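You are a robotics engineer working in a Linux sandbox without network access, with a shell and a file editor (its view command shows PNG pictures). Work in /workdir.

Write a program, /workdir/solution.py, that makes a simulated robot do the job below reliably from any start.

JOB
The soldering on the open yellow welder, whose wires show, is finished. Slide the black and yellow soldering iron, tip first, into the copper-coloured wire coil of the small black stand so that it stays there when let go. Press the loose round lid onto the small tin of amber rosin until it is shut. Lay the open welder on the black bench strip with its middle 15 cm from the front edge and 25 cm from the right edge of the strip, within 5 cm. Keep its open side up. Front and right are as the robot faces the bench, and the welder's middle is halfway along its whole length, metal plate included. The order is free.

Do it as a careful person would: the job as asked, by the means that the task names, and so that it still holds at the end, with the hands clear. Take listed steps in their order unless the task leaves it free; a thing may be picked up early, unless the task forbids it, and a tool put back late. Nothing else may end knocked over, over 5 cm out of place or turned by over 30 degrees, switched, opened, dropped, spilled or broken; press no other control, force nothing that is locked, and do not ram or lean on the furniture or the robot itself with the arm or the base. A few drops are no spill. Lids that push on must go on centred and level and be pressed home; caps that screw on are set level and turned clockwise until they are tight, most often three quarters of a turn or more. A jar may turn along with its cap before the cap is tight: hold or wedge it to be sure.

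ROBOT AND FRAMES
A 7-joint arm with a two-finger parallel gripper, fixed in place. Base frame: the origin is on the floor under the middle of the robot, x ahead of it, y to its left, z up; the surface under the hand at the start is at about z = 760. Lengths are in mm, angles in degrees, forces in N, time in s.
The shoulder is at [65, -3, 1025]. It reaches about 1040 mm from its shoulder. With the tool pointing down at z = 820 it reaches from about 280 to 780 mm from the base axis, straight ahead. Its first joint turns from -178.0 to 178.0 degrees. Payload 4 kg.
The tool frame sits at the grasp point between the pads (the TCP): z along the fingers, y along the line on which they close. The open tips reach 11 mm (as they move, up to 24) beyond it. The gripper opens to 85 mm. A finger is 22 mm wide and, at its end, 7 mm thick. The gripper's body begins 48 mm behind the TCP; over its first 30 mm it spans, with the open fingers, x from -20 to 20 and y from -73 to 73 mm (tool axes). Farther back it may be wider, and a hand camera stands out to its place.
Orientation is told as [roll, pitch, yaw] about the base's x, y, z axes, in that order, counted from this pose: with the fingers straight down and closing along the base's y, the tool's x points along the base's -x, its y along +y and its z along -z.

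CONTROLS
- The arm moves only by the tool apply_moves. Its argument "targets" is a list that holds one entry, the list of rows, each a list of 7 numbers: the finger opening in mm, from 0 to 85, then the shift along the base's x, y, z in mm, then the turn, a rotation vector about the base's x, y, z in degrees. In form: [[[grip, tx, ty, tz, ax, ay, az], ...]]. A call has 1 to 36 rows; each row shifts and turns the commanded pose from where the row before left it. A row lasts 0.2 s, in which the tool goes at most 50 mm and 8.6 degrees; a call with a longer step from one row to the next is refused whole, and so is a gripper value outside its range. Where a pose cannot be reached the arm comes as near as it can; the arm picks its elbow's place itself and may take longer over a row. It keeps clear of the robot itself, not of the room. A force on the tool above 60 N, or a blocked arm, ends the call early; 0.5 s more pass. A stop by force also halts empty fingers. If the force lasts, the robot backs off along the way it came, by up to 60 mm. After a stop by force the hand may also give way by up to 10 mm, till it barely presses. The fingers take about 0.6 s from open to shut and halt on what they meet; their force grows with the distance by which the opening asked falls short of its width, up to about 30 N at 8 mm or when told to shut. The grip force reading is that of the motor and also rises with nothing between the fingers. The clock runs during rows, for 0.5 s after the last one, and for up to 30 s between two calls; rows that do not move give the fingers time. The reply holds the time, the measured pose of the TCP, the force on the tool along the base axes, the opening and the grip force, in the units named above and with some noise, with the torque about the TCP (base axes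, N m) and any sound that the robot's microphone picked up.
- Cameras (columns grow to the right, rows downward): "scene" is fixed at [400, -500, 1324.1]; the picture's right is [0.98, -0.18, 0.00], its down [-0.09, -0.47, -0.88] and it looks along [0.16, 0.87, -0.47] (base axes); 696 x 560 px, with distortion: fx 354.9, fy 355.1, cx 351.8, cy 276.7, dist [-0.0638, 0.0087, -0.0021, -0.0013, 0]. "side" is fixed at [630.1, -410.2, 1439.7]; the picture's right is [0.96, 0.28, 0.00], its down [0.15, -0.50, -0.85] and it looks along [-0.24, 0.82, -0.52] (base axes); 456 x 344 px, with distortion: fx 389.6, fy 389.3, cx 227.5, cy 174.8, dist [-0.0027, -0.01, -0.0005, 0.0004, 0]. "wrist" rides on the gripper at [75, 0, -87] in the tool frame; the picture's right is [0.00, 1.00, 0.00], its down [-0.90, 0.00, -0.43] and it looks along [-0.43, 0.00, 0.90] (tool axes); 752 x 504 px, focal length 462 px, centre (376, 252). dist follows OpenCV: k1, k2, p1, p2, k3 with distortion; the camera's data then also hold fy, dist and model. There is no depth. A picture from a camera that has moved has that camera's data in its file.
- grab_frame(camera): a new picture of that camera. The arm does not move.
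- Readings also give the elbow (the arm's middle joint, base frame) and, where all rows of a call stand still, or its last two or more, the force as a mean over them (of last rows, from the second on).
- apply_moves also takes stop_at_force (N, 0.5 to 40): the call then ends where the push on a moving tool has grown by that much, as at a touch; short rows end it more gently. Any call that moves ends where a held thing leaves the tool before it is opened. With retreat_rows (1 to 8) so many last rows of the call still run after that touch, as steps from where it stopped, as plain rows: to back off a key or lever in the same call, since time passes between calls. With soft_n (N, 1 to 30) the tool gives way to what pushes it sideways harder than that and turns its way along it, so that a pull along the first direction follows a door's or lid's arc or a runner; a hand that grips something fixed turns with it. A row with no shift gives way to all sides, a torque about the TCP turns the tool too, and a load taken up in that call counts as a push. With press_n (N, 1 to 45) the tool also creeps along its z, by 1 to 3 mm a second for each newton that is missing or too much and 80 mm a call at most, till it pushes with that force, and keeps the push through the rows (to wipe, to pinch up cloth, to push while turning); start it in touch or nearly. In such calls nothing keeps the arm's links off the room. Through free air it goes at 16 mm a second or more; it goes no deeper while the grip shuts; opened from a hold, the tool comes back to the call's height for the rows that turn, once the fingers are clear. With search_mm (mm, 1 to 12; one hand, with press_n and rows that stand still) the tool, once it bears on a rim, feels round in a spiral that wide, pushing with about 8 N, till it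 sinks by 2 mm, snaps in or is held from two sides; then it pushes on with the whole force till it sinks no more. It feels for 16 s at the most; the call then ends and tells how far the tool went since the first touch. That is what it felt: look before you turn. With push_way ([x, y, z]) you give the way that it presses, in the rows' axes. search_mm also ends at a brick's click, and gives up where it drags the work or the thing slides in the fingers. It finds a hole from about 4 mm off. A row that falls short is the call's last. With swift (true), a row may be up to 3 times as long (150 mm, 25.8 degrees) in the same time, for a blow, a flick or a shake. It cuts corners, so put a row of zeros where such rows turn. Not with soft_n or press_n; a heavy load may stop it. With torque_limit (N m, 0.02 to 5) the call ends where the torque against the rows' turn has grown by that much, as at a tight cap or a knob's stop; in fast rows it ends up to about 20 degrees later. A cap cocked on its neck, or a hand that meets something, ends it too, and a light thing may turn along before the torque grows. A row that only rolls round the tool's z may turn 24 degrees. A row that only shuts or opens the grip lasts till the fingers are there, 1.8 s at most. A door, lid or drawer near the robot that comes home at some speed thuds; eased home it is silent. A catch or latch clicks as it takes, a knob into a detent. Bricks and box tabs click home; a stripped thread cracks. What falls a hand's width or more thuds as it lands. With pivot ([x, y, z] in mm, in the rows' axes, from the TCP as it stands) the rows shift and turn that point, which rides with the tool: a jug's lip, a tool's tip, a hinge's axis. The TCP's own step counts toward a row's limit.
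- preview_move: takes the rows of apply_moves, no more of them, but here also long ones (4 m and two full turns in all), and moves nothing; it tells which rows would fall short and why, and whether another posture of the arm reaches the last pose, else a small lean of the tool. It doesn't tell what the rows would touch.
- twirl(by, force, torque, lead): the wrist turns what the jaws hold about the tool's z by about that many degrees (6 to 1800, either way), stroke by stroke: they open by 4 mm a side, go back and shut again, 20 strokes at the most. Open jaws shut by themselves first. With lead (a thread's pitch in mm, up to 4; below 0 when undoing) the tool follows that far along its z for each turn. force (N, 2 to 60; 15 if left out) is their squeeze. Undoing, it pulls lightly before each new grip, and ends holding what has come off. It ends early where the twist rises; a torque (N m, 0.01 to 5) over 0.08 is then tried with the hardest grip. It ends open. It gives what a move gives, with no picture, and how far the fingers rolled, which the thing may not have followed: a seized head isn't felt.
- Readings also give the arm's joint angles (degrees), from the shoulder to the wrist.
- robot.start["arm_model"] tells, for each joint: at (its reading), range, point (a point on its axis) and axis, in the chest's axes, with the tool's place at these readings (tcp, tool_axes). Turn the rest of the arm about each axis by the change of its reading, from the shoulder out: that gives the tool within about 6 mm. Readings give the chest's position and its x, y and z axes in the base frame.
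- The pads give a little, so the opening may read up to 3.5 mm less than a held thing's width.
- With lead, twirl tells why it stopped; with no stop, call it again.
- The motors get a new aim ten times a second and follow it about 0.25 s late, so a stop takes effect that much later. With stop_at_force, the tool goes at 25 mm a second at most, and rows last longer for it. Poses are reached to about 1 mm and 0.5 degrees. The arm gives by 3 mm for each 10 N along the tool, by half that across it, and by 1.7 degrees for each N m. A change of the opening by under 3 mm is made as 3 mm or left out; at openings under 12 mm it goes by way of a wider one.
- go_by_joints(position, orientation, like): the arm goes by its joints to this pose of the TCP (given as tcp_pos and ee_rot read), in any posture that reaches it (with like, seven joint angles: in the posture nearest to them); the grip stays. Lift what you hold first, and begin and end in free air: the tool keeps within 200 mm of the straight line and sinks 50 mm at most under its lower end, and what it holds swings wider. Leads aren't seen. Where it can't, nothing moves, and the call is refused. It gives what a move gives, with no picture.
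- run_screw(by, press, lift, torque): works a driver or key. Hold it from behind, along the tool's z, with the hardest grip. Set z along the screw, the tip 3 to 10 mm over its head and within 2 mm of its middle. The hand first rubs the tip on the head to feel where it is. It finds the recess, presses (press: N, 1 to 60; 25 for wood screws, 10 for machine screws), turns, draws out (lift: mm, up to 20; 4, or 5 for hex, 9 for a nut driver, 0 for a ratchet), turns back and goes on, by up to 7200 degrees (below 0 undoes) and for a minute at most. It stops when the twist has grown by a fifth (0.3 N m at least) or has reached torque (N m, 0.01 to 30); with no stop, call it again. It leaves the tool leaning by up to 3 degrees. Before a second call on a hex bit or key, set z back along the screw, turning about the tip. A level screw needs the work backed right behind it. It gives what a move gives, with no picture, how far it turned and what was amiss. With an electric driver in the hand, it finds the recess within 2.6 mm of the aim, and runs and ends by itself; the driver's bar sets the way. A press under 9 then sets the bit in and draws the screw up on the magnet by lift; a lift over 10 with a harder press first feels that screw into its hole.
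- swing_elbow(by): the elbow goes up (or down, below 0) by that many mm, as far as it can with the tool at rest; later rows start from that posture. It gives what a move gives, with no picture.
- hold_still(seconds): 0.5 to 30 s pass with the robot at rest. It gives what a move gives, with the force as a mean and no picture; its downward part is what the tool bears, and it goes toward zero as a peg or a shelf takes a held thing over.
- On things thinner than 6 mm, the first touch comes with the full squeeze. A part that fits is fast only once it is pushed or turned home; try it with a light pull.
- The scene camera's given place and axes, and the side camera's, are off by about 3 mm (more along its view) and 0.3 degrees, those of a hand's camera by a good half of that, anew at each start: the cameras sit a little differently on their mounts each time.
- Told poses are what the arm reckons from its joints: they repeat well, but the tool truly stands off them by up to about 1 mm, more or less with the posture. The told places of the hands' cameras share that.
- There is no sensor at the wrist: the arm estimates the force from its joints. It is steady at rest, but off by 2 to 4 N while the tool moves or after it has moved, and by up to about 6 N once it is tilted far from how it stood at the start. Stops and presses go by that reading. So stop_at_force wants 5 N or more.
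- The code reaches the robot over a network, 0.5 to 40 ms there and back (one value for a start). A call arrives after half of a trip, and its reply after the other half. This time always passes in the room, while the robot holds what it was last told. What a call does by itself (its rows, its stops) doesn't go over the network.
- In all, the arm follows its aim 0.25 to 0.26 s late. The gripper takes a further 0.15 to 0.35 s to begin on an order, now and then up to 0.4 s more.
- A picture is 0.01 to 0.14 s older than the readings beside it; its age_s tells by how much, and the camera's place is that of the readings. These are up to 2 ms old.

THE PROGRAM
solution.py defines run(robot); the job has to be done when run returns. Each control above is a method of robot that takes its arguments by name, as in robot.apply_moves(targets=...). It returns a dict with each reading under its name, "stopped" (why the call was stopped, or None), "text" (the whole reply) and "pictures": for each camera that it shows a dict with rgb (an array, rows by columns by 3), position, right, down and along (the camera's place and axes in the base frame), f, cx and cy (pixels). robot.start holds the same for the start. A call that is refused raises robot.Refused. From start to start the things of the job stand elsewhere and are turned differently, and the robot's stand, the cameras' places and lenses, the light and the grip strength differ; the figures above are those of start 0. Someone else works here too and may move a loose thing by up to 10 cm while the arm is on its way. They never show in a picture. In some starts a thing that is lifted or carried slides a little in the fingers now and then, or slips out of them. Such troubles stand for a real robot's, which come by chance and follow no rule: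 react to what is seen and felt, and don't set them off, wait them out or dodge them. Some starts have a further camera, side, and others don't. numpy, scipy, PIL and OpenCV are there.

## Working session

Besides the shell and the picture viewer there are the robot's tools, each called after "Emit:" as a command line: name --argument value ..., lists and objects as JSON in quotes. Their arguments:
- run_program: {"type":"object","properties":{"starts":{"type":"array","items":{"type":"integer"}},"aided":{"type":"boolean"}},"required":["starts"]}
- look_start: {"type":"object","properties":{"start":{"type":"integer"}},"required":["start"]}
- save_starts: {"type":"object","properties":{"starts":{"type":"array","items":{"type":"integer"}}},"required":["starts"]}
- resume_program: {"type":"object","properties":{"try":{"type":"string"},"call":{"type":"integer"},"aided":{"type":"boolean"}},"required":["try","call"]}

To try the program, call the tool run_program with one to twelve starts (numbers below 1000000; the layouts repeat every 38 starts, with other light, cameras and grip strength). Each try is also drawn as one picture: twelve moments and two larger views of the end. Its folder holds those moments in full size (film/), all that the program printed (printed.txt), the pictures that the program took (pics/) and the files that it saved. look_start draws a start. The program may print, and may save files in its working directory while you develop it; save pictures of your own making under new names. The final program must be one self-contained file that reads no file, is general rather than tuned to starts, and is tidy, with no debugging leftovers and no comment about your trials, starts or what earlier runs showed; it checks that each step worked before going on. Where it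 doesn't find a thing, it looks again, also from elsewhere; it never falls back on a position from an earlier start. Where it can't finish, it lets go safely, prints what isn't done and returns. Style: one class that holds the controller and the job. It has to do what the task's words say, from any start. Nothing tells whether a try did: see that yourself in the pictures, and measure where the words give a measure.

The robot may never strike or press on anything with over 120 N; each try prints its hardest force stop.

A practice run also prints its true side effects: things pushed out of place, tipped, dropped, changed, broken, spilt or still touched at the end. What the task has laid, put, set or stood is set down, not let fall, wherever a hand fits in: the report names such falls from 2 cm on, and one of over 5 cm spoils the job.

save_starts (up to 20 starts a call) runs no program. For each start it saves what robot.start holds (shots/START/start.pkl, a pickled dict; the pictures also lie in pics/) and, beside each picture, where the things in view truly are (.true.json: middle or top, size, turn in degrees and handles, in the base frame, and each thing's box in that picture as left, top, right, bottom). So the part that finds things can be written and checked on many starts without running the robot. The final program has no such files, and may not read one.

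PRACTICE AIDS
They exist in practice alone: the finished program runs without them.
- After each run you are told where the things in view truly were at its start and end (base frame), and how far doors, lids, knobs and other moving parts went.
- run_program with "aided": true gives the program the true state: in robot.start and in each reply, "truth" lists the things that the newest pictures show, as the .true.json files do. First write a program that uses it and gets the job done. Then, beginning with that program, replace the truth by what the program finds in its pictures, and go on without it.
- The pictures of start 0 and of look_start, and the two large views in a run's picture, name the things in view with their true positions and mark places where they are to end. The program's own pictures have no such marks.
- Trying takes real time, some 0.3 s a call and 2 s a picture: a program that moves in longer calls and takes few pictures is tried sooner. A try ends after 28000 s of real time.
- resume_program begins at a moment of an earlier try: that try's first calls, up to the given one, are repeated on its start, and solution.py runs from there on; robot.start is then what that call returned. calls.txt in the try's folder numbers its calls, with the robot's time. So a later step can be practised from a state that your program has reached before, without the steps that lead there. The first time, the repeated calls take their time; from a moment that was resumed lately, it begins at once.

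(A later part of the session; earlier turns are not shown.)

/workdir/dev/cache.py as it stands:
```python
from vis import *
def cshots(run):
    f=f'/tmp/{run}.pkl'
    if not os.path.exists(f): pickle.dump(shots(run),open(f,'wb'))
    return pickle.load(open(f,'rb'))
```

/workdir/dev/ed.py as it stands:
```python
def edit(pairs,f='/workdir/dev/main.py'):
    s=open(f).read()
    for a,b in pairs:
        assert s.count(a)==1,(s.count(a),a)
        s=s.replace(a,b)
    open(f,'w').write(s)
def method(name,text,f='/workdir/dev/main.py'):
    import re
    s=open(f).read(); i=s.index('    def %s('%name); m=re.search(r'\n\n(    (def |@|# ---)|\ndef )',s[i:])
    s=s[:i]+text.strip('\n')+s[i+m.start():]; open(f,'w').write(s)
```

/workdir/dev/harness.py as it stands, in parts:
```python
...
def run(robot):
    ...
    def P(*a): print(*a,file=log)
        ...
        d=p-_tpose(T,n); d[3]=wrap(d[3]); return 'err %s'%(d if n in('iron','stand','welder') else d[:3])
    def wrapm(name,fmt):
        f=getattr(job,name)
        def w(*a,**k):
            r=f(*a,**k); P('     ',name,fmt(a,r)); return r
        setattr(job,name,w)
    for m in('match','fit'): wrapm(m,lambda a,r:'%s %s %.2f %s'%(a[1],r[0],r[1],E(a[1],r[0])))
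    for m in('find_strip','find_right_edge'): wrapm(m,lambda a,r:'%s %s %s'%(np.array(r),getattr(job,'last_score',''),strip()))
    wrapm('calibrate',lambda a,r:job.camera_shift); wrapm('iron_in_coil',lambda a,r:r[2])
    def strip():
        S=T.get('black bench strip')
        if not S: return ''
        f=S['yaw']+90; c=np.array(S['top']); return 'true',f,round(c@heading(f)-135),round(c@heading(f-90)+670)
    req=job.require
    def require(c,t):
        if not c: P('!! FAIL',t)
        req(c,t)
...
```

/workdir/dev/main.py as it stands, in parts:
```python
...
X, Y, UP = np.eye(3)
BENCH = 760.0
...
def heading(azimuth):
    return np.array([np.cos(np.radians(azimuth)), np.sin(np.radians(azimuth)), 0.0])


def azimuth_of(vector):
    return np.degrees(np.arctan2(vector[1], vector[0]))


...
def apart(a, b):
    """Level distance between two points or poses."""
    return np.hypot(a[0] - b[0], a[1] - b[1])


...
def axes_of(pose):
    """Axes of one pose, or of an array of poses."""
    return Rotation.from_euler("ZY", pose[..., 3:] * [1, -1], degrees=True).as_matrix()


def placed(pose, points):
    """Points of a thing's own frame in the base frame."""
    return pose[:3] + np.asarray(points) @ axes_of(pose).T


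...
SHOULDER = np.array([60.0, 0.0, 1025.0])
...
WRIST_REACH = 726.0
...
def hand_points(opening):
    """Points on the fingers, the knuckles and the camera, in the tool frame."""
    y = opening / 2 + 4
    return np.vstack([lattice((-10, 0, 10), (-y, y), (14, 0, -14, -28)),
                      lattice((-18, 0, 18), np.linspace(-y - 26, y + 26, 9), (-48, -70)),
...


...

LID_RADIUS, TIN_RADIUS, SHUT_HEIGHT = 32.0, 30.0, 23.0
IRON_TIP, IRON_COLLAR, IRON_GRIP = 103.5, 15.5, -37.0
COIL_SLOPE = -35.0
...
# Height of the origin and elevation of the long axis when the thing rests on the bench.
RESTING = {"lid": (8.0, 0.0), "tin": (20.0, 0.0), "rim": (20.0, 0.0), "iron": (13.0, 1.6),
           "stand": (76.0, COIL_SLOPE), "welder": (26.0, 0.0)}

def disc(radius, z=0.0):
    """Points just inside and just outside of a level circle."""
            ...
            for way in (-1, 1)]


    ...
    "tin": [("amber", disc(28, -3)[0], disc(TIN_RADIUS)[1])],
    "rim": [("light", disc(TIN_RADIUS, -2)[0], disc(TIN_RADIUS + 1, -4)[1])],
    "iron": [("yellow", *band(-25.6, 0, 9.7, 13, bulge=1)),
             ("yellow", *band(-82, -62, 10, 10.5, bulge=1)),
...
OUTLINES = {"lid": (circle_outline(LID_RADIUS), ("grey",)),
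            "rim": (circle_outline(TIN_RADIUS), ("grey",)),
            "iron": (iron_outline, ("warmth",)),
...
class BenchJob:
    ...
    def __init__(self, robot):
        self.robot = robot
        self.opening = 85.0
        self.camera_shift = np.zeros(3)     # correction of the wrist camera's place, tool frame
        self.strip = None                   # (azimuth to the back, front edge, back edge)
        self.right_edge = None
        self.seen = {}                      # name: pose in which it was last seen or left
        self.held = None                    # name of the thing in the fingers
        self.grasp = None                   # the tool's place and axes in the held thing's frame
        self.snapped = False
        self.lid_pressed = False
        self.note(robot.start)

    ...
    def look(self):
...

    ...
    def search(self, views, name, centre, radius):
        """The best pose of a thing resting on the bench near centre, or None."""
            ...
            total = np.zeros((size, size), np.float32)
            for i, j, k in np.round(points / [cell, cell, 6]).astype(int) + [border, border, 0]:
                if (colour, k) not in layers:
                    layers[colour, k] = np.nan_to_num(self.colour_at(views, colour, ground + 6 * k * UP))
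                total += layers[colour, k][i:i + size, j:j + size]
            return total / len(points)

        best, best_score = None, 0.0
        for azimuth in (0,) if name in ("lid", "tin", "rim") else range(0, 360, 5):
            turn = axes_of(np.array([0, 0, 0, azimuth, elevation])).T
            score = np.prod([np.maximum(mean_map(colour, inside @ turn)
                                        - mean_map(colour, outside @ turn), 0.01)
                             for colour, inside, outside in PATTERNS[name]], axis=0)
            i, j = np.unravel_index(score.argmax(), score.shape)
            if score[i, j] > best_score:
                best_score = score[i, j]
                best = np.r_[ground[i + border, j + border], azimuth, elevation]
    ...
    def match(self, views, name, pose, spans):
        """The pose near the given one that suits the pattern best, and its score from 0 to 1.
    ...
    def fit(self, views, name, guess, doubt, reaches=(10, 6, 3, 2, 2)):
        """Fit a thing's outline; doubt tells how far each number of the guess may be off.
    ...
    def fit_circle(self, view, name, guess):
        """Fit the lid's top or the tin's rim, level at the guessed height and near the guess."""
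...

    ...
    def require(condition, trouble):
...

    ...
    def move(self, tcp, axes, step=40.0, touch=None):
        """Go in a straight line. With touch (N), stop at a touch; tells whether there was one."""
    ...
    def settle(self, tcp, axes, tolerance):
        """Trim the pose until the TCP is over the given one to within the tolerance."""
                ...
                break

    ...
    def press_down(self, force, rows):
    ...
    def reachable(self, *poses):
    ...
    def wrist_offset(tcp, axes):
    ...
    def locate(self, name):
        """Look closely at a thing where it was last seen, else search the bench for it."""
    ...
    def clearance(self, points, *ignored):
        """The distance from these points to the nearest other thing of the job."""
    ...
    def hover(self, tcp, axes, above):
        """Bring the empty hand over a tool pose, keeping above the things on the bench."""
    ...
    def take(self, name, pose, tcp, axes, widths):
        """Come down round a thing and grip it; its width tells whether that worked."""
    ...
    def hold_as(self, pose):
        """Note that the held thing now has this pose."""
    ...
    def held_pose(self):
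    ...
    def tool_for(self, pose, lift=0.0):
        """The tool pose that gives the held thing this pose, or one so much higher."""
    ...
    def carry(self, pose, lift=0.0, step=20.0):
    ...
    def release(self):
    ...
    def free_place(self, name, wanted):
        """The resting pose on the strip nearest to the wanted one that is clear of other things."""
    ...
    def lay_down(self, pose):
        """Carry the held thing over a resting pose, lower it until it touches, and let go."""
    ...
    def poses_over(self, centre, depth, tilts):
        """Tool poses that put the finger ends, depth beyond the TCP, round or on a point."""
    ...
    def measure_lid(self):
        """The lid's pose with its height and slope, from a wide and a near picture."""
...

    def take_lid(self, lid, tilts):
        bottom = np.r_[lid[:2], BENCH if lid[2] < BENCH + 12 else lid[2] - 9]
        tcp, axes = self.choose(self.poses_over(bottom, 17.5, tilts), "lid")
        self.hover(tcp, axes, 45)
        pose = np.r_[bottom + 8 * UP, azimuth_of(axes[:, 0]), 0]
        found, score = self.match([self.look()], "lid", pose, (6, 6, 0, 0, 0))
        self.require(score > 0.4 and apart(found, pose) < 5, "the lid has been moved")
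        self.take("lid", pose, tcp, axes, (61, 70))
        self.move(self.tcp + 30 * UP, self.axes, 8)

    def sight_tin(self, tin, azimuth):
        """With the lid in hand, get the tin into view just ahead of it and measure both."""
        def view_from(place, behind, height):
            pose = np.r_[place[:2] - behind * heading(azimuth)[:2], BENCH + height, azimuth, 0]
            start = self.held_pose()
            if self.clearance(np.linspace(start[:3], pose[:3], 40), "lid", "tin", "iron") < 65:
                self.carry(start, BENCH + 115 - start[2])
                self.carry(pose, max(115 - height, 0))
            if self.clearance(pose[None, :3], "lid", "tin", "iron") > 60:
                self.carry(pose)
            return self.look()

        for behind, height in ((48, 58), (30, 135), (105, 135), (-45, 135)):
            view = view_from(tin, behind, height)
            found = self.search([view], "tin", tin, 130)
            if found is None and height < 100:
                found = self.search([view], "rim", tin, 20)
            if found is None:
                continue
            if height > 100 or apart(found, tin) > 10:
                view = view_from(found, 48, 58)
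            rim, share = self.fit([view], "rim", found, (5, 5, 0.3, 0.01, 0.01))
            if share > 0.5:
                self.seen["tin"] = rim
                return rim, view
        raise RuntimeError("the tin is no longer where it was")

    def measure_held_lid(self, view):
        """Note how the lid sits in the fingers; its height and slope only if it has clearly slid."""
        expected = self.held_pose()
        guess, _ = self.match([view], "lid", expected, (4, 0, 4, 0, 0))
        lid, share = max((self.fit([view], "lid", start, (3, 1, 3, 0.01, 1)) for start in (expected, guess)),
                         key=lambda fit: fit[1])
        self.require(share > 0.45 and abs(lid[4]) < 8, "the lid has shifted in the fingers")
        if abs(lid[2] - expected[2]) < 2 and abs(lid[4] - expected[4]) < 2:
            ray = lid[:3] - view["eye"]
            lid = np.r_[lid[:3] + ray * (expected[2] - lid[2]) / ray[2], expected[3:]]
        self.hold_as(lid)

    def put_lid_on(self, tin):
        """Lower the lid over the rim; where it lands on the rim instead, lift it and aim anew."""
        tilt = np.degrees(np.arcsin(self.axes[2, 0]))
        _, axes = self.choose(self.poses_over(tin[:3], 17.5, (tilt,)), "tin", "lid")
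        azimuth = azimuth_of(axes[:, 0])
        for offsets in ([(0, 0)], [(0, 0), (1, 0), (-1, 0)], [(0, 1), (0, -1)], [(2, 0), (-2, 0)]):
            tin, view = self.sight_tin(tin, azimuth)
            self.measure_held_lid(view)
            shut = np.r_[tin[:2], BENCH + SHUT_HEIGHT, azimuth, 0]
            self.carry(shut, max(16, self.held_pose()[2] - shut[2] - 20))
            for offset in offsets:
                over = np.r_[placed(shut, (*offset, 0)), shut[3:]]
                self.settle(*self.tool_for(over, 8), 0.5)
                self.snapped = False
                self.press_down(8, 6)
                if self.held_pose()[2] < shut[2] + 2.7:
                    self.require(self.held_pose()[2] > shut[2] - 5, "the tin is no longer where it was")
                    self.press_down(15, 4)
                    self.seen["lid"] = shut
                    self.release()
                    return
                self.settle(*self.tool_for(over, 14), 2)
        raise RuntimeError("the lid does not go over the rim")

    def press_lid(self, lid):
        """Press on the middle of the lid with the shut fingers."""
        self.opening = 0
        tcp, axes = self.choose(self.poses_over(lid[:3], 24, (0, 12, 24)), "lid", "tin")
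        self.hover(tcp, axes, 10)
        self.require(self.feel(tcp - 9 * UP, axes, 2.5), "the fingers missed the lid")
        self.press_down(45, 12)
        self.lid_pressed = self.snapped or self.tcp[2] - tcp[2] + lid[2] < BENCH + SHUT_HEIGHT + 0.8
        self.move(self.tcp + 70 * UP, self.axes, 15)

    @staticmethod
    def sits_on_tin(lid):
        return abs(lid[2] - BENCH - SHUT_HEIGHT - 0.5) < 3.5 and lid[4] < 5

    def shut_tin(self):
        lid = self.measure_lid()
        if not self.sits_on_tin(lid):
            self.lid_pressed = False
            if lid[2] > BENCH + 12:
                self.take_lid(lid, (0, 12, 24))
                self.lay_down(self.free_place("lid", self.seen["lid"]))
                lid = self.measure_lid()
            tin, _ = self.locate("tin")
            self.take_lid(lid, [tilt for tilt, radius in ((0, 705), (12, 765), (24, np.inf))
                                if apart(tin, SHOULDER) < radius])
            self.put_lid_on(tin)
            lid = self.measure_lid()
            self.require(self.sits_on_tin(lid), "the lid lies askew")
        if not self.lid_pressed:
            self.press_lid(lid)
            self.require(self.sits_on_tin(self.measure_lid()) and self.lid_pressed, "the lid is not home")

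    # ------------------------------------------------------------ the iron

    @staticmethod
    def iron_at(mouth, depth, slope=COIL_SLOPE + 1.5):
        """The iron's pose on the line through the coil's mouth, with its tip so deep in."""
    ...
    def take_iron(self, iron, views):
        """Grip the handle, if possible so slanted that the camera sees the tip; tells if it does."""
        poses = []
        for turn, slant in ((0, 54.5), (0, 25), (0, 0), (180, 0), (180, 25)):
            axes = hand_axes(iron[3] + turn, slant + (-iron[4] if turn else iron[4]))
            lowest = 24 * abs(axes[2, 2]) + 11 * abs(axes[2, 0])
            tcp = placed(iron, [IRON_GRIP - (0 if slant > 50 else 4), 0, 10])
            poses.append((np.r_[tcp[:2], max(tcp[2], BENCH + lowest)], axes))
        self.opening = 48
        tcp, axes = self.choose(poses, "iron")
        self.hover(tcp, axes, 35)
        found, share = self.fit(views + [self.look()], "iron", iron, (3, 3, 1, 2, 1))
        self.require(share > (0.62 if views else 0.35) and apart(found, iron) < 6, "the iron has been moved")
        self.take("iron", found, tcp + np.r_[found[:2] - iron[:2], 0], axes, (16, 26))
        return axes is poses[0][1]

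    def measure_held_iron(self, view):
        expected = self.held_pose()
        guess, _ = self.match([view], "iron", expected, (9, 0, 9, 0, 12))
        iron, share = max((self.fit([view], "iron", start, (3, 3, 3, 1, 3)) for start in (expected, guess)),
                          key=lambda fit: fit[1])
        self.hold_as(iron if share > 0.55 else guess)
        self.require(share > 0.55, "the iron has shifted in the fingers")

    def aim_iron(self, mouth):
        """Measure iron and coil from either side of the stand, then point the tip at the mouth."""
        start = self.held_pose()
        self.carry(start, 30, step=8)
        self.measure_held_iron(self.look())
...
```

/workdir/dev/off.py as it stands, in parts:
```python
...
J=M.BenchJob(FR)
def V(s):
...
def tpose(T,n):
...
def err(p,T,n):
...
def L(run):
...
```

```bash
cd /workdir/dev; cat > /tmp/e1.py <<'E'
from ed import *
edit([("SHUT_HEIGHT = 32.0, 30.0, 23.0\n","SHUT_HEIGHT = 32.1, 30.0, 23.0\nLID_GRIP, SIGHT_BEHIND, SIGHT_ABOVE = 9.5, 48.0, 38.0\n"),
('"tin": (20.0, 0.0), "rim": (20.0, 0.0), "iron": (13.0, 1.6),\n','"tin": (20.0, 0.0), "iron": (13.0, 1.6),\n'),
('    "rim": [("light", disc(TIN_RADIUS, -2)[0], disc(TIN_RADIUS + 1, -4)[1])],\n',''),
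('"rim": (circle_outline','"tin": (circle_outline'),
('("lid", "tin", "rim")','("lid", "tin")'),
("""        self.lid_pressed = False
        self.note""","""        self.lid_state = "loose"            # after a press: "home" or "jammed"
        self.lid_offsets = itertools.cycle([(0, 0), (0, 0), (1, 0), (-1, 0), (0, 1), (0, -1)])
        self.note"""),
])
method('take_lid','''
    def take_lid(self, lid, tilts):
        """Grip the lid. It is sighted as the tin will be, so that the camera's errors cancel."""
        flat = lid[2] < BENCH + 12
        top = np.r_[lid[:2], BENCH + 8 if flat else lid[2] - 1]
        tcp, axes = self.choose(self.poses_over(top - 8 * UP, LID_GRIP + 8, tilts), "lid")
        lid = np.r_[top, azimuth_of(axes[:, 0]), 0]
        behind = tcp - SIGHT_BEHIND * heading(lid[3])
        self.hover(behind if self.room(behind + SIGHT_ABOVE * UP, axes, "lid") > 10 else tcp, axes, SIGHT_ABOVE)
        if flat:
            found, share = self.fit_circle(self.look(), "lid", lid)
            self.require(share > 0.45, "the lid has been moved")
            lid[:2], tcp = found[:2], tcp + np.r_[found[:2] - top[:2], 0]
        self.move(tcp + 30 * UP, axes)
        self.take("lid", lid, tcp, axes, (61, 70))
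        self.hold_as(lid + np.r_[((self.tcp - lid[:3]) @ axes[:, 1]) * axes[:, 1], 0, 0])
''')
method('sight_tin','''
    def sight_tin(self, tin, azimuth):
        """With the lid in hand, get the tin into view just ahead of it and measure its rim."""
        def view_from(behind, height):
            pose = np.r_[tin[:2] - behind * heading(azimuth)[:2], BENCH + height, azimuth, 0]
            start = self.held_pose()
            if self.clearance(np.linspace(start[:3], pose[:3], 40), "lid", "tin", "iron") < 65:
                self.carry(start, BENCH + 115 - start[2])
                self.carry(pose, max(115 - height, 0))
            if self.clearance(pose[None, :3], "lid", "tin", "iron") > 60:
                self.carry(pose)
            return self.look()

        for behind in (None, 30, 105, -45):
            if behind is not None:
                found = self.search([view_from(behind, 135)], "tin", tin, 130)
                if found is None:
                    continue
                tin = found
            view = view_from(SIGHT_BEHIND, RESTING["tin"][0] + SIGHT_ABOVE)
            rim, share = self.fit_circle(view, "tin", tin)
            if share > 0.5:
                self.seen["tin"] = rim
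                return rim, view
        raise RuntimeError("the tin is no longer where it was")
''')
method('measure_held_lid','''
    def lid_shows_at(self, view):
        """Where the held lid shows, in the tool frame. This changes when it slides or tips."""
        return (self.fit_circle(view, "lid", self.held_pose())[0][:3] - self.tcp) @ self.axes
''')
method('put_lid_on','''
    def put_lid_on(self, tin):
        """Lower the lid over the rim; where it lands on the rim instead, lift it and aim anew."""
        gripped = self.lid_shows_at(self.look())
        self.move(self.tcp + 30 * UP, self.axes, 8)
        tilt = np.degrees(np.arcsin(self.axes[2, 0]))
        _, axes = self.choose(self.poses_over(tin[:3], LID_GRIP + 8, (tilt,)), "tin", "lid")
        azimuth = azimuth_of(axes[:, 0])
        for offset in itertools.islice(self.lid_offsets, 4):
            tin, view = self.sight_tin(tin, azimuth)
            self.require(apart(self.lid_shows_at(view), gripped) < 1.6, "the lid has slid in the fingers")
            shut = np.r_[tin[:2], BENCH + SHUT_HEIGHT, azimuth, 0]
            shut[:3] = placed(shut, (*offset, 0))
            self.carry(shut, max(16, self.held_pose()[2] - shut[2] - 20))
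            self.settle(*self.tool_for(shut, 8), 0.45)
            self.snapped = False
            self.press_down(8, 6)
            above = self.held_pose()[2] - shut[2]
            if self.snapped or (-5 < above < 2.7 and apart(self.lid_shows_at(self.look()), gripped) < 1.6):
                self.seen["lid"] = shut
                self.release()
                return
            self.settle(*self.tool_for(shut, 14), 2)
        raise RuntimeError("the lid does not go over the rim")
''')
method('press_lid','''
    def press_lid(self, lid):
        """Press on the middle of the lid with the shut fingers; its snap or height tells the outcome."""
        self.opening = 0
        tcp, axes = self.choose(self.poses_over(np.r_[lid[:2], BENCH + SHUT_HEIGHT], 24, (0, 12, 24)),
                                "lid", "tin")
        self.hover(tcp, axes, 8)
        self.press_down(8, 6)
        self.require(self.tcp[2] > tcp[2] - 4, "the fingers missed the lid")
        self.press_down(45, 12)
        self.lid_state = "home" if self.snapped or self.tcp[2] < tcp[2] + 0.6 else "jammed"
        self.move(self.tcp + 70 * UP, self.axes, 15)
''')
method('sits_on_tin','''
    def sits_on_tin(lid):
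        above = lid[2] - BENCH - SHUT_HEIGHT
        return above > -4 and above + LID_RADIUS * np.sin(np.radians(lid[4])) < 4
''')
method('shut_tin','''
    def shut_tin(self):
        lid = self.measure_lid()
        if self.lid_state == "home" and abs(lid[2] - BENCH - SHUT_HEIGHT) < 5 and lid[4] < 7:
            return
        if self.lid_state != "loose" or not self.sits_on_tin(lid):
            self.lid_state = "loose"
            if lid[2] > BENCH + 12:
                self.take_lid(lid, (0, 12, 24))
                self.move(self.tcp + 30 * UP, self.axes, 8)
                self.lay_down(self.free_place("lid", self.seen["lid"]))
                lid = self.measure_lid()
            tin, _ = self.locate("tin")
            self.take_lid(lid, [tilt for tilt, radius in ((0, 705), (12, 765), (24, np.inf))
                                if apart(tin, SHOULDER) < radius])
            self.put_lid_on(tin)
            lid = self.measure_lid()
            self.require(self.snapped or self.sits_on_tin(lid), "the lid lies askew")
        self.press_lid(lid)
        self.require(self.lid_state == "home", "the lid is not home")
''')
method('choose','''
    def room(self, tcp, axes, *ignored):
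        """The clearance of the hand in this tool pose."""
        return self.clearance(tcp + hand_points(self.opening) @ axes.T, *ignored)

    def choose(self, poses, *ignored):
        """The first of these tool poses that is clear of other things and can be come down to."""
        for tcp, axes in sorted(poses, key=lambda pose: -min(self.room(*pose, *ignored), 18)):
            if (self.room(tcp, axes, *ignored) > 6 and np.linalg.norm(self.wrist_offset(tcp, axes)) < WRIST_REACH
                    and self.reachable((tcp + 60 * UP, axes), (tcp, axes))):
                return tcp, axes
        raise RuntimeError(f"the hand cannot get at the {ignored[0]}")
''')
E
PYTHONPATH=. python3 /tmp/e1.py; cat > t18.py <<'E'
from off import *
from main import *
np.set_printoptions(precision=1)
for r in ['007_start1','008_start3','008_start8','008_start15','008_start27']:
    S=L(r); print(r)
    for i,s in enumerate(S):
        T=s['truth']
        if s['tag'].endswith('take_iron'):
            a,b=V(S[i-1]),V(s); rough=J.search([a],'iron',tpose(T,'iron'),170); p,s1=J.fit([a],'iron',rough,(3,3,1,2,1)); q,s2=J.fit([a,b],'iron',p,(3,3,1,2,1)); _,s3=J.fit([b],'iron',q,(.01,)*5,(2,))
            print('  take',i,err(p,T,'iron'),'%.2f'%s1,err(q,T,'iron'),'%.2f near %.2f wrong %.2f'%(s2,s3,J.fit([b],'iron',q+[15,15,0,0,0],(3,3,1,2,1))[1]))
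        if s['tag'].endswith('aim_iron'):
            v=V(s); e=s['held']; g,sc=J.match([v],'iron',e,(9,0,9,0,12)); f=[J.fit([v],'iron',st,(3,3,3,1,3)) for st in (e,g)]
            print('  held',i,err(e,T,'iron'),'%.2f'%sc,*['%s %.2f'%(err(p,T,'iron'),sh) for p,sh in f])
E
python3 t18.py
```

```text
007_start1
  take 16 [-0.3  0.5  0.   0.3 -0.6] 0.99 [ 0.1  0.4 -0.3  0.3 -0.2] 0.93 near 0.95 wrong 0.13
  held 17 [-0.2  0.5 -0.2 -0.7 -0.3] 0.97 [ 0.1  0.1  0.6 -0.7 -0.5] 0.91 [ 0.1  0.1  0.6 -0.7 -0.5] 0.90
  take 20 [-0.6  0.2 -0.3  0.1 -0.8] 0.96 [-0.2  0.1 -0.2  0.2 -0. ] 0.85 near 0.78 wrong 0.12
  held 21 [-0.1 -0.2 -0.5  0.2 -0.1] 0.96 [ 0.2 -0.5  0.5  0.1 -0.5] 0.84 [ 0.2 -0.5  0.5  0.1 -0.5] 0.84
  held 22 [ 1.  -0.   0.2 -0.4 -0.6] 0.84 [ 0.7 -0.   0.2 -0.1 -0.8] 0.83 [ 0.7 -0.   0.2 -0.1 -0.8] 0.83
  held 23 [ 1.3  0.7  0.4  0.4 -0.5] 0.86 [ 1.1  0.5  0.2  0.4 -0.6] 0.85 [ 1.1  0.5  0.2  0.4 -0.6] 0.85
  held 24 [ 0.8  0.4  0.1  0.3 -0.6] 0.88 [ 0.7  0.4  0.3  0.4 -0.5] 0.85 [ 0.7  0.4  0.2  0.4 -0.5] 0.86
008_start3
  take 19 [ 0.   0.7 -1.2  0.2 -0.1] 0.97 [-0.   0.8 -0.7  0.2 -0. ] 0.96 near 0.96 wrong 0.09
  held 20 [-0.7  0.8 -0.4  0.1 -0. ] 0.96 [-0.5  0.8 -0.6  0.2 -0.2] 0.80 [-0.5  0.8 -0.7  0.2 -0.2] 0.79
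  take 23 [ 0.1  0.2 -1.1 -0.7  0. ] 0.99 [-0.1  0.3 -0.2 -0.7 -0.3] 0.96 near 0.92 wrong 0.04
  held 24 [ 0.4  0.9 -0.6 -0.7 -0.4] 0.94 [ 0.2  0.9 -0.7 -0.7 -0.3] 0.75 [ 0.3  0.6 -0.3 -0.7 -0.4] 0.86
  held 25 [ 0.8 -0.7  0.7  6.6 -0.7] 0.51 [ 0.4 -0.6 -0.5  6.5 -0.5] 0.84 [ 0.4 -0.6 -0.5  6.5 -0.5] 0.81
  held 26 [ 0.5  0.1  0.7  6.6 -0.7] 0.95 [ 0.1  0.1 -0.7  6.4 -0.5] 0.80 [-0.2  0.  -2.9  6.5  0.3] 0.73
  held 27 [ 0.3 -0.5 -3.4  6.9  0.3] 0.84 [ 0.3 -0.4 -1.2  6.9 -0.4] 0.86 [ 1.7 -0.6 -0.5  7.   7.2] 0.50
008_start8
  take 16 [-0.  -0.1 -0.2  0.2 -0.4] 1.00 [-0.1 -0.5 -0.6  0.3 -0.1] 0.96 near 0.98 wrong 0.14
  held 17 [ 0.2 -0.8 -0.7 -0.7 -0.1] 0.93 [ 0.2 -0.6 -0.2 -0.7 -0.5] 0.82 [ 0.2 -0.6 -0.2 -0.7 -0.5] 0.82
  held 18 [ 1.3 -0.3 -0.   5.6 -0.4] 0.71 [ 0.8  0.  -0.2  5.6 -0.3] 0.86 [ 0.8  0.  -0.2  5.6 -0.3] 0.86
  held 19 [ 1.4  0.6  0.1  4.7 -0.6] 0.94 [ 0.9  0.7 -0.2  4.6 -0.6] 0.78 [ 0.9  0.7  0.2  4.6 -0.7] 0.68
  held 20 [ 0.4  0.   0.1  4.8 -0.6] 0.86 [ 0.4 -0.1  0.5  4.8 -0.6] 0.85 [ 0.8  0.2 -3.9  5.5  4.3] 0.56
  take 24 [-0.2 -0.1 -0.   0.1 -0.5] 1.00 [-0.4 -0.5 -0.2  0.1 -0.2] 0.96 near 0.98 wrong 0.10
  held 25 [ 0.1 -0.6  0.1  0.2 -0.2] 0.99 [-0.1 -1.1  0.6  0.1 -0.6] 0.85 [-0.1 -1.1  0.6  0.1 -0.6] 0.85
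  held 26 [ 0.9  0.4  0.9  5.2 -0.4] 0.95 [ 0.8  0.2  0.7  5.5 -0.5] 0.71 [ 0.8  0.2  0.6  5.5 -0.5] 0.69
  held 27 [ 0.9  0.8  1.2  5.1 -0.5] 0.78 [ 0.8  0.5  1.1  5.2 -0.6] 0.78 [ 0.8  0.5  1.   5.2 -0.6] 0.78
  held 28 [ 0.7  0.1  0.2  5.2 -0.7] 0.77 [ 0.7  0.3  0.1  5.2 -0.4] 0.78 [ 1.1  0.5 -0.   6.1  2.3] 0.52
008_start15
  take 20 [-0.7  1.  -0.6  0.3 -1. ] 0.78 [-0.   0.1 -0.2  0.4  0. ] 0.77 near 0.91 wrong 0.14
  held 21 [ 0.2  0.1 -0.1 -0.6 -0.1] 0.94 [-0.  -0.2  0.8 -0.6 -0.7] 0.81 [-0.  -0.2  0.8 -0.6 -0.7] 0.81
  take 24 [-0.6  0.8 -0.4 -0.1 -0.8] 0.77 [-0.1 -0.2  0.8  0.1 -0.3] 0.76 near 0.88 wrong 0.15
  held 25 [-0.2  0.1  0.7  0.1 -0.4] 0.91 [ 0.2 -0.   0.8  0.1 -0.7] 0.79 [ 0.2 -0.   0.8  0.1 -0.7] 0.79
  held 26 [ 0.3  0.7  1.   0.5 -0.5] 0.91 [ 0.7  0.5  0.7  0.7 -0.5] 0.80 [ 0.7  0.5  0.7  0.7 -0.5] 0.80
  held 27 [ 0.2  0.9  0.6  1.2 -0.6] 0.89 [ 0.7  0.6  0.2  1.2 -0.7] 0.87 [ 0.6  0.6  0.2  1.2 -0.7] 0.87
  held 28 [ 0.6  0.6  0.4  1.1 -0.7] 0.89 [ 0.6  0.6  0.2  1.1 -0.4] 0.83 [ 0.6  0.6  0.2  1.1 -0.4] 0.83
008_start27
  take 45 [-0.2  1.9 -1.1  0.3 -0.4] 1.00 [-0.1  1.7 -1.3  0.4 -0. ] 0.90 near 0.81 wrong 0.04
  held 46 [-0.2  1.7 -1.2  0.4 -0.1] 0.99 [-0.1  1.2 -0.4  0.4 -0.3] 0.84 [-0.1  1.2 -0.4  0.4 -0.3] 0.87
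  held 47 [ 0.1 -0.  -0.1  5.1  1.5] 0.84 [-0.1  0.2 -0.7  5.7 -0.5] 0.89 [-0.1  0.2 -0.7  5.7 -0.5] 0.89
  held 48 [-0.3  0.2 -0.3  5.5  1.4] 0.84 [-0.7  0.2 -0.9  6.  -0.9] 0.89 [-0.7  0.2 -0.9  6.  -0.9] 0.88
  held 49 [-0.8  0.4 -1.1  6.1 -0.6] 0.87 [-0.4  0.6 -1.   6.  -0.3] 0.85 [-0.4  0.6 -1.   6.  -0.3] 0.85
```

```bash
cd /workdir/dev; cat > /tmp/e2.py <<'E'
from ed import *
method('measure_held_iron','''
    def measure_held_iron(self, view):
        """Note how the iron sits in the fingers, searching more widely if it has slid."""
        expected = self.held_pose()
        iron, share = self.fit([view], "iron", expected, (3, 3, 3, 1, 3))
        if share < 0.7:
            guess, _ = self.match([view], "iron", expected, (9, 0, 9, 0, 12))
            fits = [self.fit([view], "iron", guess + [0, 0, 0, 0, turn], (3, 3, 3, 1, 3)) for turn in (0, -4, 4)]
            iron, share = max([(iron, share), *fits], key=lambda fit: fit[1])
        self.hold_as(iron)
        self.require(share > 0.6, "the iron has shifted in the fingers")
''')
edit([("0.62 if views else 0.35","0.64 if views else 0.35")])
E
PYTHONPATH=. python3 /tmp/e2.py; cat > t19.py <<'E'
from off import *
from main import *
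np.set_printoptions(precision=1)
for r in ['007_start1','008_start3','008_start8','008_start15','008_start27']:
    S=L(r); print(r)
    for i,s in enumerate(S[:-1]):
        T=s['truth']
        if s['tag'].endswith('aim_iron') and S[i+1]['tag'].endswith('slide_iron'):
            vs=[V(S[i-2]),V(S[i-1])]; m=J.search(vs[1:],'stand',tpose(T,'stand'),130); m=J.match(vs,'stand',m,(3,3,0,4,0))[0]; p,sh=J.fit(vs,'stand',m,(4,4,.6,.25,.01))
            print('  mouth',i,err(m,T,'stand'),err(p,T,'stand'),'%.2f wrong %.2f'%(sh,J.fit(vs,'stand',m+[9,9,0,0,0],(4,4,.6,.25,.01))[1]))
        if s['tag'].endswith('slide_iron') and S[i+1]['tag'].endswith('look_from'):
            v=V(S[i+1]); T=S[i+1]['truth']; mouth=J.search([v],'stand',tpose(T,'stand'),170)
            guess, score = max((J.match([v], "iron", J.iron_at(mouth, depth, -30), (6, 3, 0, 4, 0)) for depth in range(88, 10, -12)), key=lambda found: found[1])
            iron, share = J.fit([v], "iron", guess, (3, 3, 3, 2, 2)); print('  incoil',i+1,'%.2f'%J.last_score,err(mouth,T,'stand'),'%.2f %.2f'%(score,share),err(iron,T,'iron'),(mouth[:3] - iron[:3]) @ axes_of(iron))
E
python3 t19.py
```

```text
007_start1
  mouth 24 [ 0.3  1.  -0.3  0.3  0. ] [-0.8 -0.2 -0.2  0.2  0. ] 0.80 wrong 0.33
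  incoil 29 0.84 [ 0.9  0.1 -0.3  0.7  0. ] 0.66 0.79 [ 0.7  0.   0.9 -0.4 -0.4] [18.4 -0.3  4. ]
008_start3
  mouth 27 [ 0.5 -0.1 -0.3 -0.6  0. ] [-1.   0.  -0.5 -0.5  0. ] 0.86 wrong 0.26
  incoil 32 0.87 [ 0.3 -0.6 -0.3 -0.5  0. ] 0.69 0.82 [-0.4 -0.7  0.6  2.9 -0.3] [17.9  0.4  4. ]
008_start8
  mouth 20 [ 1.3  1.1 -0.3 -0.3  0. ] [-0.2 -0.6 -0.2 -0.3  0. ] 0.81 wrong 0.31
  incoil 22 1.00 [ 0.3  0.7 -0.3 -1.   0. ] 0.05 0.07 [-244.   153.4  105.6  -96.1  -32.4] [85.2 -7.9  0.6]
  mouth 28 [ 1.3  0.3 -0.3  0.5  0. ] [-0.  -0.7 -0.6  0.5 -0. ] 0.79 wrong 0.35
  incoil 33 0.86 [ 0.9  0.9 -0.3  0.7  0. ] 0.68 0.82 [ 0.4 -0.6  0.7  3.9 -0.7] [18.1  0.2  4.1]
008_start15
  mouth 28 [ 0.8  1.5 -0.3 -0.5  0. ] [-0.8 -0.1 -0.3 -0.5  0. ] 0.80 wrong 0.34
  incoil 33 0.86 [ 1.   0.8 -0.3  0.   0. ] 0.69 0.69 [ 0.1  0.2  2.3  0.4 -0.9] [19.3  0.2  3. ]
008_start27
  mouth 49 [-0.7  0.8 -0.3  1.   0. ] [-1.9  1.1 -1.   0.9  0. ] 0.77 wrong 0.29
  incoil 54 0.87 [-0.5  0.5 -0.3  0.7  0. ] 0.67 0.78 [-0.8  0.5 -0.6  3.7 -0.7] [16.9  0.   4.9]
```

```bash
cd /workdir/dev; python3 - <<'E'
from ed import *
edit([("""                    T[n]=t
""","""                    T[n]=t
                    if n=='nut' and str(t) not in st: st[str(t)]=1; P('  nut',t['centre'],t['yaw'],t['tilt'])
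"""),
("""wrapm('iron_in_coil',lambda a,r:r[2])""","""wrapm('iron_in_coil',lambda a,r:r[2]); wrapm('lid_shows_at',lambda a,r:'%s %s'%(r,[(T[n]['centre'],T[n]['tilt']) for n in ('rosin tin lid','rosin tin') if n in T]))""")],'harness.py')
E
cat main.py harness.py > ../solution.py; python3 -c "import ast;ast.parse(open('/workdir/solution.py').read())"
```

```text
(no output)
```

Emit:
run_program --starts '[27,0,2,5,7,10]' --aided true

```text
start 27: the program ran to its end; ended at 183 s after 126 calls; force stops 0; side effects: none; picture: runs/009_start27/film.png
truly, at the start (base frame, mm): soldering iron middle [531.0, -122.0, 773.0], turned 9.0 degrees; iron stand coil top [600.0, 149.0, 795.0], turned 179.0 degrees; rosin tin middle [571.0, 457.0, 770.0], turned 159.0 degrees; open welder middle [690.0, -224.0, 786.0], turned -79.0 degrees; black bench strip top [505.0, 240.0, 760.0], turned -90.0 degrees; short screw middle [680.0, -5.0, 762.0], turned -70.0 degrees; iron stand middle [570.0, 150.0, 804.0], turned -90.0 degrees; long-nose pliers middle [764.0, 33.0, 766.0], turned -35.0 degrees; short screw middle [769.0, -59.0, 762.0], turned -94.0 degrees; housing screw middle [771.0, -97.0, 762.0], turned 40.0 degrees; housing screw middle [774.0, -78.0, 762.0], turned -3.0 degrees; solder wire middle [772.0, -163.0, 761.0], turned -90.0 degrees; pliers handle middle [760.0, 70.0, 766.0], turned to 0.0 degrees (shut 0.0, open 28.0); stripped cord end middle [659.0, -318.0, 763.0], turned 117.0 degrees; iron cord middle [885.0, -125.0, 1037.0]; short screw middle [800.0, -119.0, 762.0], turned -73.0 degrees
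truly, at the end (base frame, mm): soldering iron middle [526.0, 151.0, 840.0], turned -95.0 degrees; iron stand coil top [600.0, 150.0, 795.0], turned 179.0 degrees; rosin tin middle [572.0, 458.0, 770.0], turned 159.0 degrees; open welder middle [514.0, -200.0, 786.0], turned -79.0 degrees; black bench strip top [505.0, 240.0, 760.0], turned -90.0 degrees; stripped cord end middle [659.0, -318.0, 763.0], turned 117.0 degrees; cord tail middle [691.0, -363.0, 766.0]; solder wire middle [772.0, -163.0, 761.0], turned -90.0 degrees; strain relief middle [726.0, -405.0, 768.0], turned -51.0 degrees; iron stand middle [570.0, 150.0, 804.0], turned -90.0 degrees; long-nose pliers middle [764.0, 33.0, 766.0], turned -35.0 degrees; long bolt middle [772.0, -407.0, 763.0], turned 19.0 degrees; iron cord middle [826.0, 12.0, 1054.0]; long bolt middle [841.0, -271.0, 763.0], turned 161.0 degrees; long bolt middle [839.0, -295.0, 763.0], turned -150.0 degrees; long bolt middle [801.0, -390.0, 763.0], turned -167.0 degrees
truly, parts that move: pliers handle turns from 0 (shut) to 28 (open) degrees: 0 at the start, 0 to 0 on the way, -0 at the end
Done: the tin is shut, the iron is in its stand and the welder is in its place.
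t 182.5 calls 126 pics 34 cpu 9

start 0: the program ran to its end; ended at 178 s after 127 calls; force stops 0; side effects: nut tipped; picture: runs/009_start0/film.png
truly, at the start (base frame, mm): soldering iron middle [462.0, 290.0, 773.0], turned 54.0 degrees; iron stand coil top [318.0, 530.0, 795.0], turned -136.0 degrees; rosin tin middle [125.0, 513.0, 770.0], turned -166.0 degrees; open welder middle [646.0, 330.0, 786.0], turned -34.0 degrees; black bench strip top [187.0, 527.0, 760.0], turned -45.0 degrees; iron stand middle [297.0, 509.0, 804.0], turned -45.0 degrees; short screw middle [484.0, 477.0, 762.0], turned -25.0 degrees; long-nose pliers middle [516.0, 564.0, 766.0], turned 10.0 degrees; heater plate middle [322.0, 664.0, 771.0], turned -47.0 degrees; pliers handle middle [488.0, 587.0, 766.0], turned to 0.0 degrees (shut 0.0, open 28.0); rosin tin lid middle [57.0, 580.0, 764.0], turned -45.0 degrees
truly, at the end (base frame, mm): soldering iron middle [265.0, 478.0, 840.0], turned -50.0 degrees; iron stand coil top [318.0, 530.0, 795.0], turned -136.0 degrees; rosin tin middle [126.0, 515.0, 770.0], turned -165.0 degrees; open welder middle [502.0, 222.0, 786.0], turned -34.0 degrees; black bench strip top [187.0, 527.0, 760.0], turned -45.0 degrees; stripped cord end middle [690.0, 241.0, 763.0], turned 162.0 degrees; cord tail middle [745.0, 232.0, 766.0]; strain relief middle [800.0, 227.0, 768.0], turned -6.0 degrees; iron stand middle [297.0, 509.0, 804.0], turned -45.0 degrees; long-nose pliers middle [516.0, 564.0, 766.0], turned 10.0 degrees; long bolt middle [834.0, 258.0, 763.0], turned 64.0 degrees; iron cord middle [576.0, 593.0, 1054.0]; long bolt middle [786.0, 403.0, 763.0], turned -154.0 degrees; pliers handle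 middle [488.0, 587.0, 766.0], turned to -0.0 degrees (shut 0.0, open 28.0); long bolt middle [802.0, 384.0, 763.0], turned -104.0 degrees
truly, parts that move: pliers handle turns from 0 (shut) to 28 (open) degrees: 0 at the start, 0 to 0 on the way, -0 at the end
Done: the tin is shut, the iron is in its stand and the welder is in its place.
t 177.7 calls 127 pics 34 cpu 9

start 2: the program ran to its end; ended at 215 s after 157 calls; force stops 0; side effects: none; picture: runs/009_start2/film.png
truly, at the start (base frame, mm): soldering iron middle [462.0, 290.0, 773.0], turned 54.0 degrees; iron stand coil top [318.0, 530.0, 795.0], turned -136.0 degrees; rosin tin middle [270.0, 341.0, 770.0], turned 117.0 degrees; open welder middle [646.0, 330.0, 786.0], turned -34.0 degrees; black bench strip top [187.0, 527.0, 760.0], turned -45.0 degrees; iron stand middle [297.0, 509.0, 804.0], turned -45.0 degrees; short screw middle [484.0, 478.0, 762.0], turned -25.0 degrees; heater plate middle [322.0, 664.0, 771.0], turned -47.0 degrees; long-nose pliers middle [516.0, 564.0, 766.0], turned 10.0 degrees; rosin tin lid middle [56.0, 580.0, 764.0], turned -45.0 degrees; pliers handle middle [488.0, 587.0, 766.0], turned to 0.0 degrees (shut 0.0, open 28.0); heater plate middle [384.0, 700.0, 771.0], turned -45.0 degrees; short screw middle [585.0, 503.0, 762.0], turned -49.0 degrees; housing screw middle [602.0, 492.0, 762.0], turned 42.0 degrees; housing screw middle [613.0, 476.0, 762.0], turned 85.0 degrees
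truly, at the end (base frame, mm): soldering iron middle [265.0, 479.0, 840.0], turned -50.0 degrees; iron stand coil top [318.0, 530.0, 795.0], turned -136.0 degrees; rosin tin middle [271.0, 342.0, 770.0], turned 117.0 degrees; open welder middle [505.0, 220.0, 786.0], turned -33.0 degrees; black bench strip top [187.0, 527.0, 760.0], turned -45.0 degrees; rosin tin lid middle [271.0, 342.0, 779.0], turned -77.0 degrees; stripped cord end middle [690.0, 242.0, 763.0], turned 162.0 degrees; cord tail middle [745.0, 233.0, 766.0]; strain relief middle [800.0, 227.0, 768.0], turned -6.0 degrees; iron stand middle [296.0, 509.0, 804.0], turned -45.0 degrees; long-nose pliers middle [516.0, 564.0, 766.0], turned 10.0 degrees; long bolt middle [834.0, 259.0, 763.0], turned 64.0 degrees; iron cord middle [576.0, 593.0, 1055.0]; long bolt middle [786.0, 404.0, 763.0], turned -154.0 degrees; long bolt middle [802.0, 385.0, 763.0], turned -104.0 degrees; long bolt middle [842.0, 291.0, 763.0], turned -122.0 degrees
truly, parts that move: pliers handle turns from 0 (shut) to 28 (open) degrees: 0 at the start, 0 to 0 on the way, -0 at the end; driver bit turns from 0 (shut) to 360 (open) degrees: -0 at the start, -0 to -0 on the way, -0 at the end
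Done: the tin is shut, the iron is in its stand and the welder is in its place.
t 214.6 calls 157 pics 43 cpu 14

start 5: the program ran to its end; ended at 447 s after 355 calls; force stops 0; side effects: nut tipped; picture: runs/009_start5/film.png
truly, at the start (base frame, mm): soldering iron middle [462.0, 290.0, 773.0], turned 54.0 degrees; iron stand coil top [318.0, 530.0, 795.0], turned -136.0 degrees; rosin tin middle [210.0, 637.0, 770.0], turned -119.0 degrees; open welder middle [646.0, 330.0, 786.0], turned -34.0 degrees; black bench strip top [187.0, 527.0, 760.0], turned -45.0 degrees; rosin tin lid middle [56.0, 580.0, 764.0], turned -45.0 degrees; iron stand middle [297.0, 509.0, 804.0], turned -45.0 degrees
truly, at the end (base frame, mm): soldering iron middle [265.0, 479.0, 840.0], turned -48.0 degrees; iron stand coil top [318.0, 530.0, 795.0], turned -136.0 degrees; rosin tin middle [210.0, 637.0, 770.0], turned -119.0 degrees; open welder middle [510.0, 212.0, 786.0], turned -33.0 degrees; black bench strip top [187.0, 527.0, 760.0], turned -45.0 degrees; stripped cord end middle [690.0, 242.0, 763.0], turned 162.0 degrees; cord tail middle [745.0, 233.0, 766.0]; solder wire middle [660.0, 431.0, 761.0], turned -45.0 degrees; strain relief middle [800.0, 227.0, 768.0], turned -6.0 degrees; iron stand middle [297.0, 509.0, 804.0], turned -45.0 degrees; long-nose pliers middle [516.0, 564.0, 766.0], turned 10.0 degrees; long bolt middle [834.0, 259.0, 763.0], turned 64.0 degrees; long bolt middle [786.0, 403.0, 763.0], turned -153.0 degrees; long bolt middle [854.0, 219.0, 763.0], turned -85.0 degrees; long bolt middle [842.0, 291.0, 763.0], turned -122.0 degrees; iron cord middle [576.0, 593.0, 1055.0]
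truly, parts that move: pliers handle turns from 0 (shut) to 28 (open) degrees: 0 at the start, 0 to 0 on the way, -0 at the end
Setback: the arm met something.
Setback: the lid has slid in the fingers.
Setback: the lid has slid in the fingers.
Setback: the lid has been moved.
Setback: the lid has slid in the fingers.
Setback: the iron slipped out of the fingers.
Setback: the lid has slid in the fingers.
Setback: the lid has been moved.
Setback: the lid does not go over the rim.
Not done: the rosin tin is not shut (the lid does not go over the rim).
t 447.0 calls 355 pics 78 cpu 18

start 7: the program ran to its end; ended at 218 s after 154 calls; force stops 0; side effects: none; picture: runs/009_start7/film.png
truly, at the start (base frame, mm): soldering iron middle [426.0, 254.0, 773.0], turned 54.0 degrees; iron stand coil top [283.0, 494.0, 795.0], turned -136.0 degrees; rosin tin middle [206.0, 307.0, 770.0], turned 162.0 degrees; open welder middle [611.0, 294.0, 786.0], turned -34.0 degrees; black bench strip top [152.0, 491.0, 760.0], turned -45.0 degrees; iron cord middle [679.0, 502.0, 1037.0]; short screw middle [449.0, 442.0, 762.0], turned -25.0 degrees; iron stand middle [262.0, 474.0, 804.0], turned -45.0 degrees; solder wire middle [625.0, 395.0, 761.0], turned -45.0 degrees; short screw middle [550.0, 467.0, 762.0], turned -49.0 degrees; housing screw middle [578.0, 441.0, 762.0], turned 85.0 degrees; long-nose pliers middle [481.0, 529.0, 766.0], turned 10.0 degrees; housing screw middle [567.0, 457.0, 762.0], turned 42.0 degrees; stripped cord end middle [655.0, 206.0, 763.0], turned 162.0 degrees
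truly, at the end (base frame, mm): soldering iron middle [230.0, 443.0, 840.0], turned -47.0 degrees; iron stand coil top [283.0, 495.0, 795.0], turned -136.0 degrees; rosin tin middle [207.0, 307.0, 770.0], turned 162.0 degrees; open welder middle [468.0, 183.0, 786.0], turned -34.0 degrees; black bench strip top [152.0, 491.0, 760.0], turned -45.0 degrees; rosin tin lid middle [207.0, 307.0, 779.0], turned -75.0 degrees; cord tail middle [710.0, 197.0, 766.0]; strain relief middle [765.0, 192.0, 768.0], turned -6.0 degrees; iron stand middle [262.0, 474.0, 804.0], turned -45.0 degrees; long-nose pliers middle [481.0, 529.0, 766.0], turned 10.0 degrees; iron cord middle [544.0, 557.0, 1058.0]
truly, parts that move: pliers handle turns from 0 (shut) to 28 (open) degrees: 0 at the start, 0 to 0 on the way, -0 at the end; driver bit turns from 0 (shut) to 360 (open) degrees: -0 at the start, -0 to -0 on the way, -0 at the end
Done: the tin is shut, the iron is in its stand and the welder is in its place.
t 217.8 calls 154 pics 41 cpu 13

start 10: the program ran to its end; ended at 178 s after 126 calls; force stops 0; side effects: none; picture: runs/009_start10/film.png
truly, at the start (base frame, mm): soldering iron middle [461.0, 361.0, 773.0], turned 54.0 degrees; iron stand coil top [318.0, 601.0, 795.0], turned -136.0 degrees; rosin tin middle [203.0, 616.0, 770.0], turned 128.0 degrees; open welder middle [646.0, 401.0, 786.0], turned -34.0 degrees; black bench strip top [187.0, 598.0, 760.0], turned -45.0 degrees; rosin tin lid middle [56.0, 651.0, 764.0], turned -45.0 degrees
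truly, at the end (base frame, mm): soldering iron middle [265.0, 550.0, 840.0], turned -49.0 degrees; iron stand coil top [318.0, 601.0, 795.0], turned -136.0 degrees; rosin tin middle [203.0, 618.0, 770.0], turned 128.0 degrees; open welder middle [502.0, 291.0, 786.0], turned -33.0 degrees; black bench strip top [187.0, 598.0, 760.0], turned -45.0 degrees; stripped cord end middle [690.0, 312.0, 763.0], turned 162.0 degrees; cord tail middle [745.0, 303.0, 766.0]; solder wire middle [660.0, 502.0, 761.0], turned -45.0 degrees; strain relief middle [800.0, 298.0, 768.0], turned -6.0 degrees; iron stand middle [297.0, 580.0, 804.0], turned -45.0 degrees; long-nose pliers middle [516.0, 635.0, 766.0], turned 10.0 degrees; long bolt middle [834.0, 330.0, 763.0], turned 64.0 degrees; iron cord middle [576.0, 663.0, 1055.0]; long bolt middle [786.0, 474.0, 763.0], turned -154.0 degrees
truly, parts that move: pliers handle turns from 0 (shut) to 28 (open) degrees: 0 at the start, 0 to 0 on the way, -0 at the end
Done: the tin is shut, the iron is in its stand and the welder is in its place.
t 178.1 calls 126 pics 34 cpu 9
```

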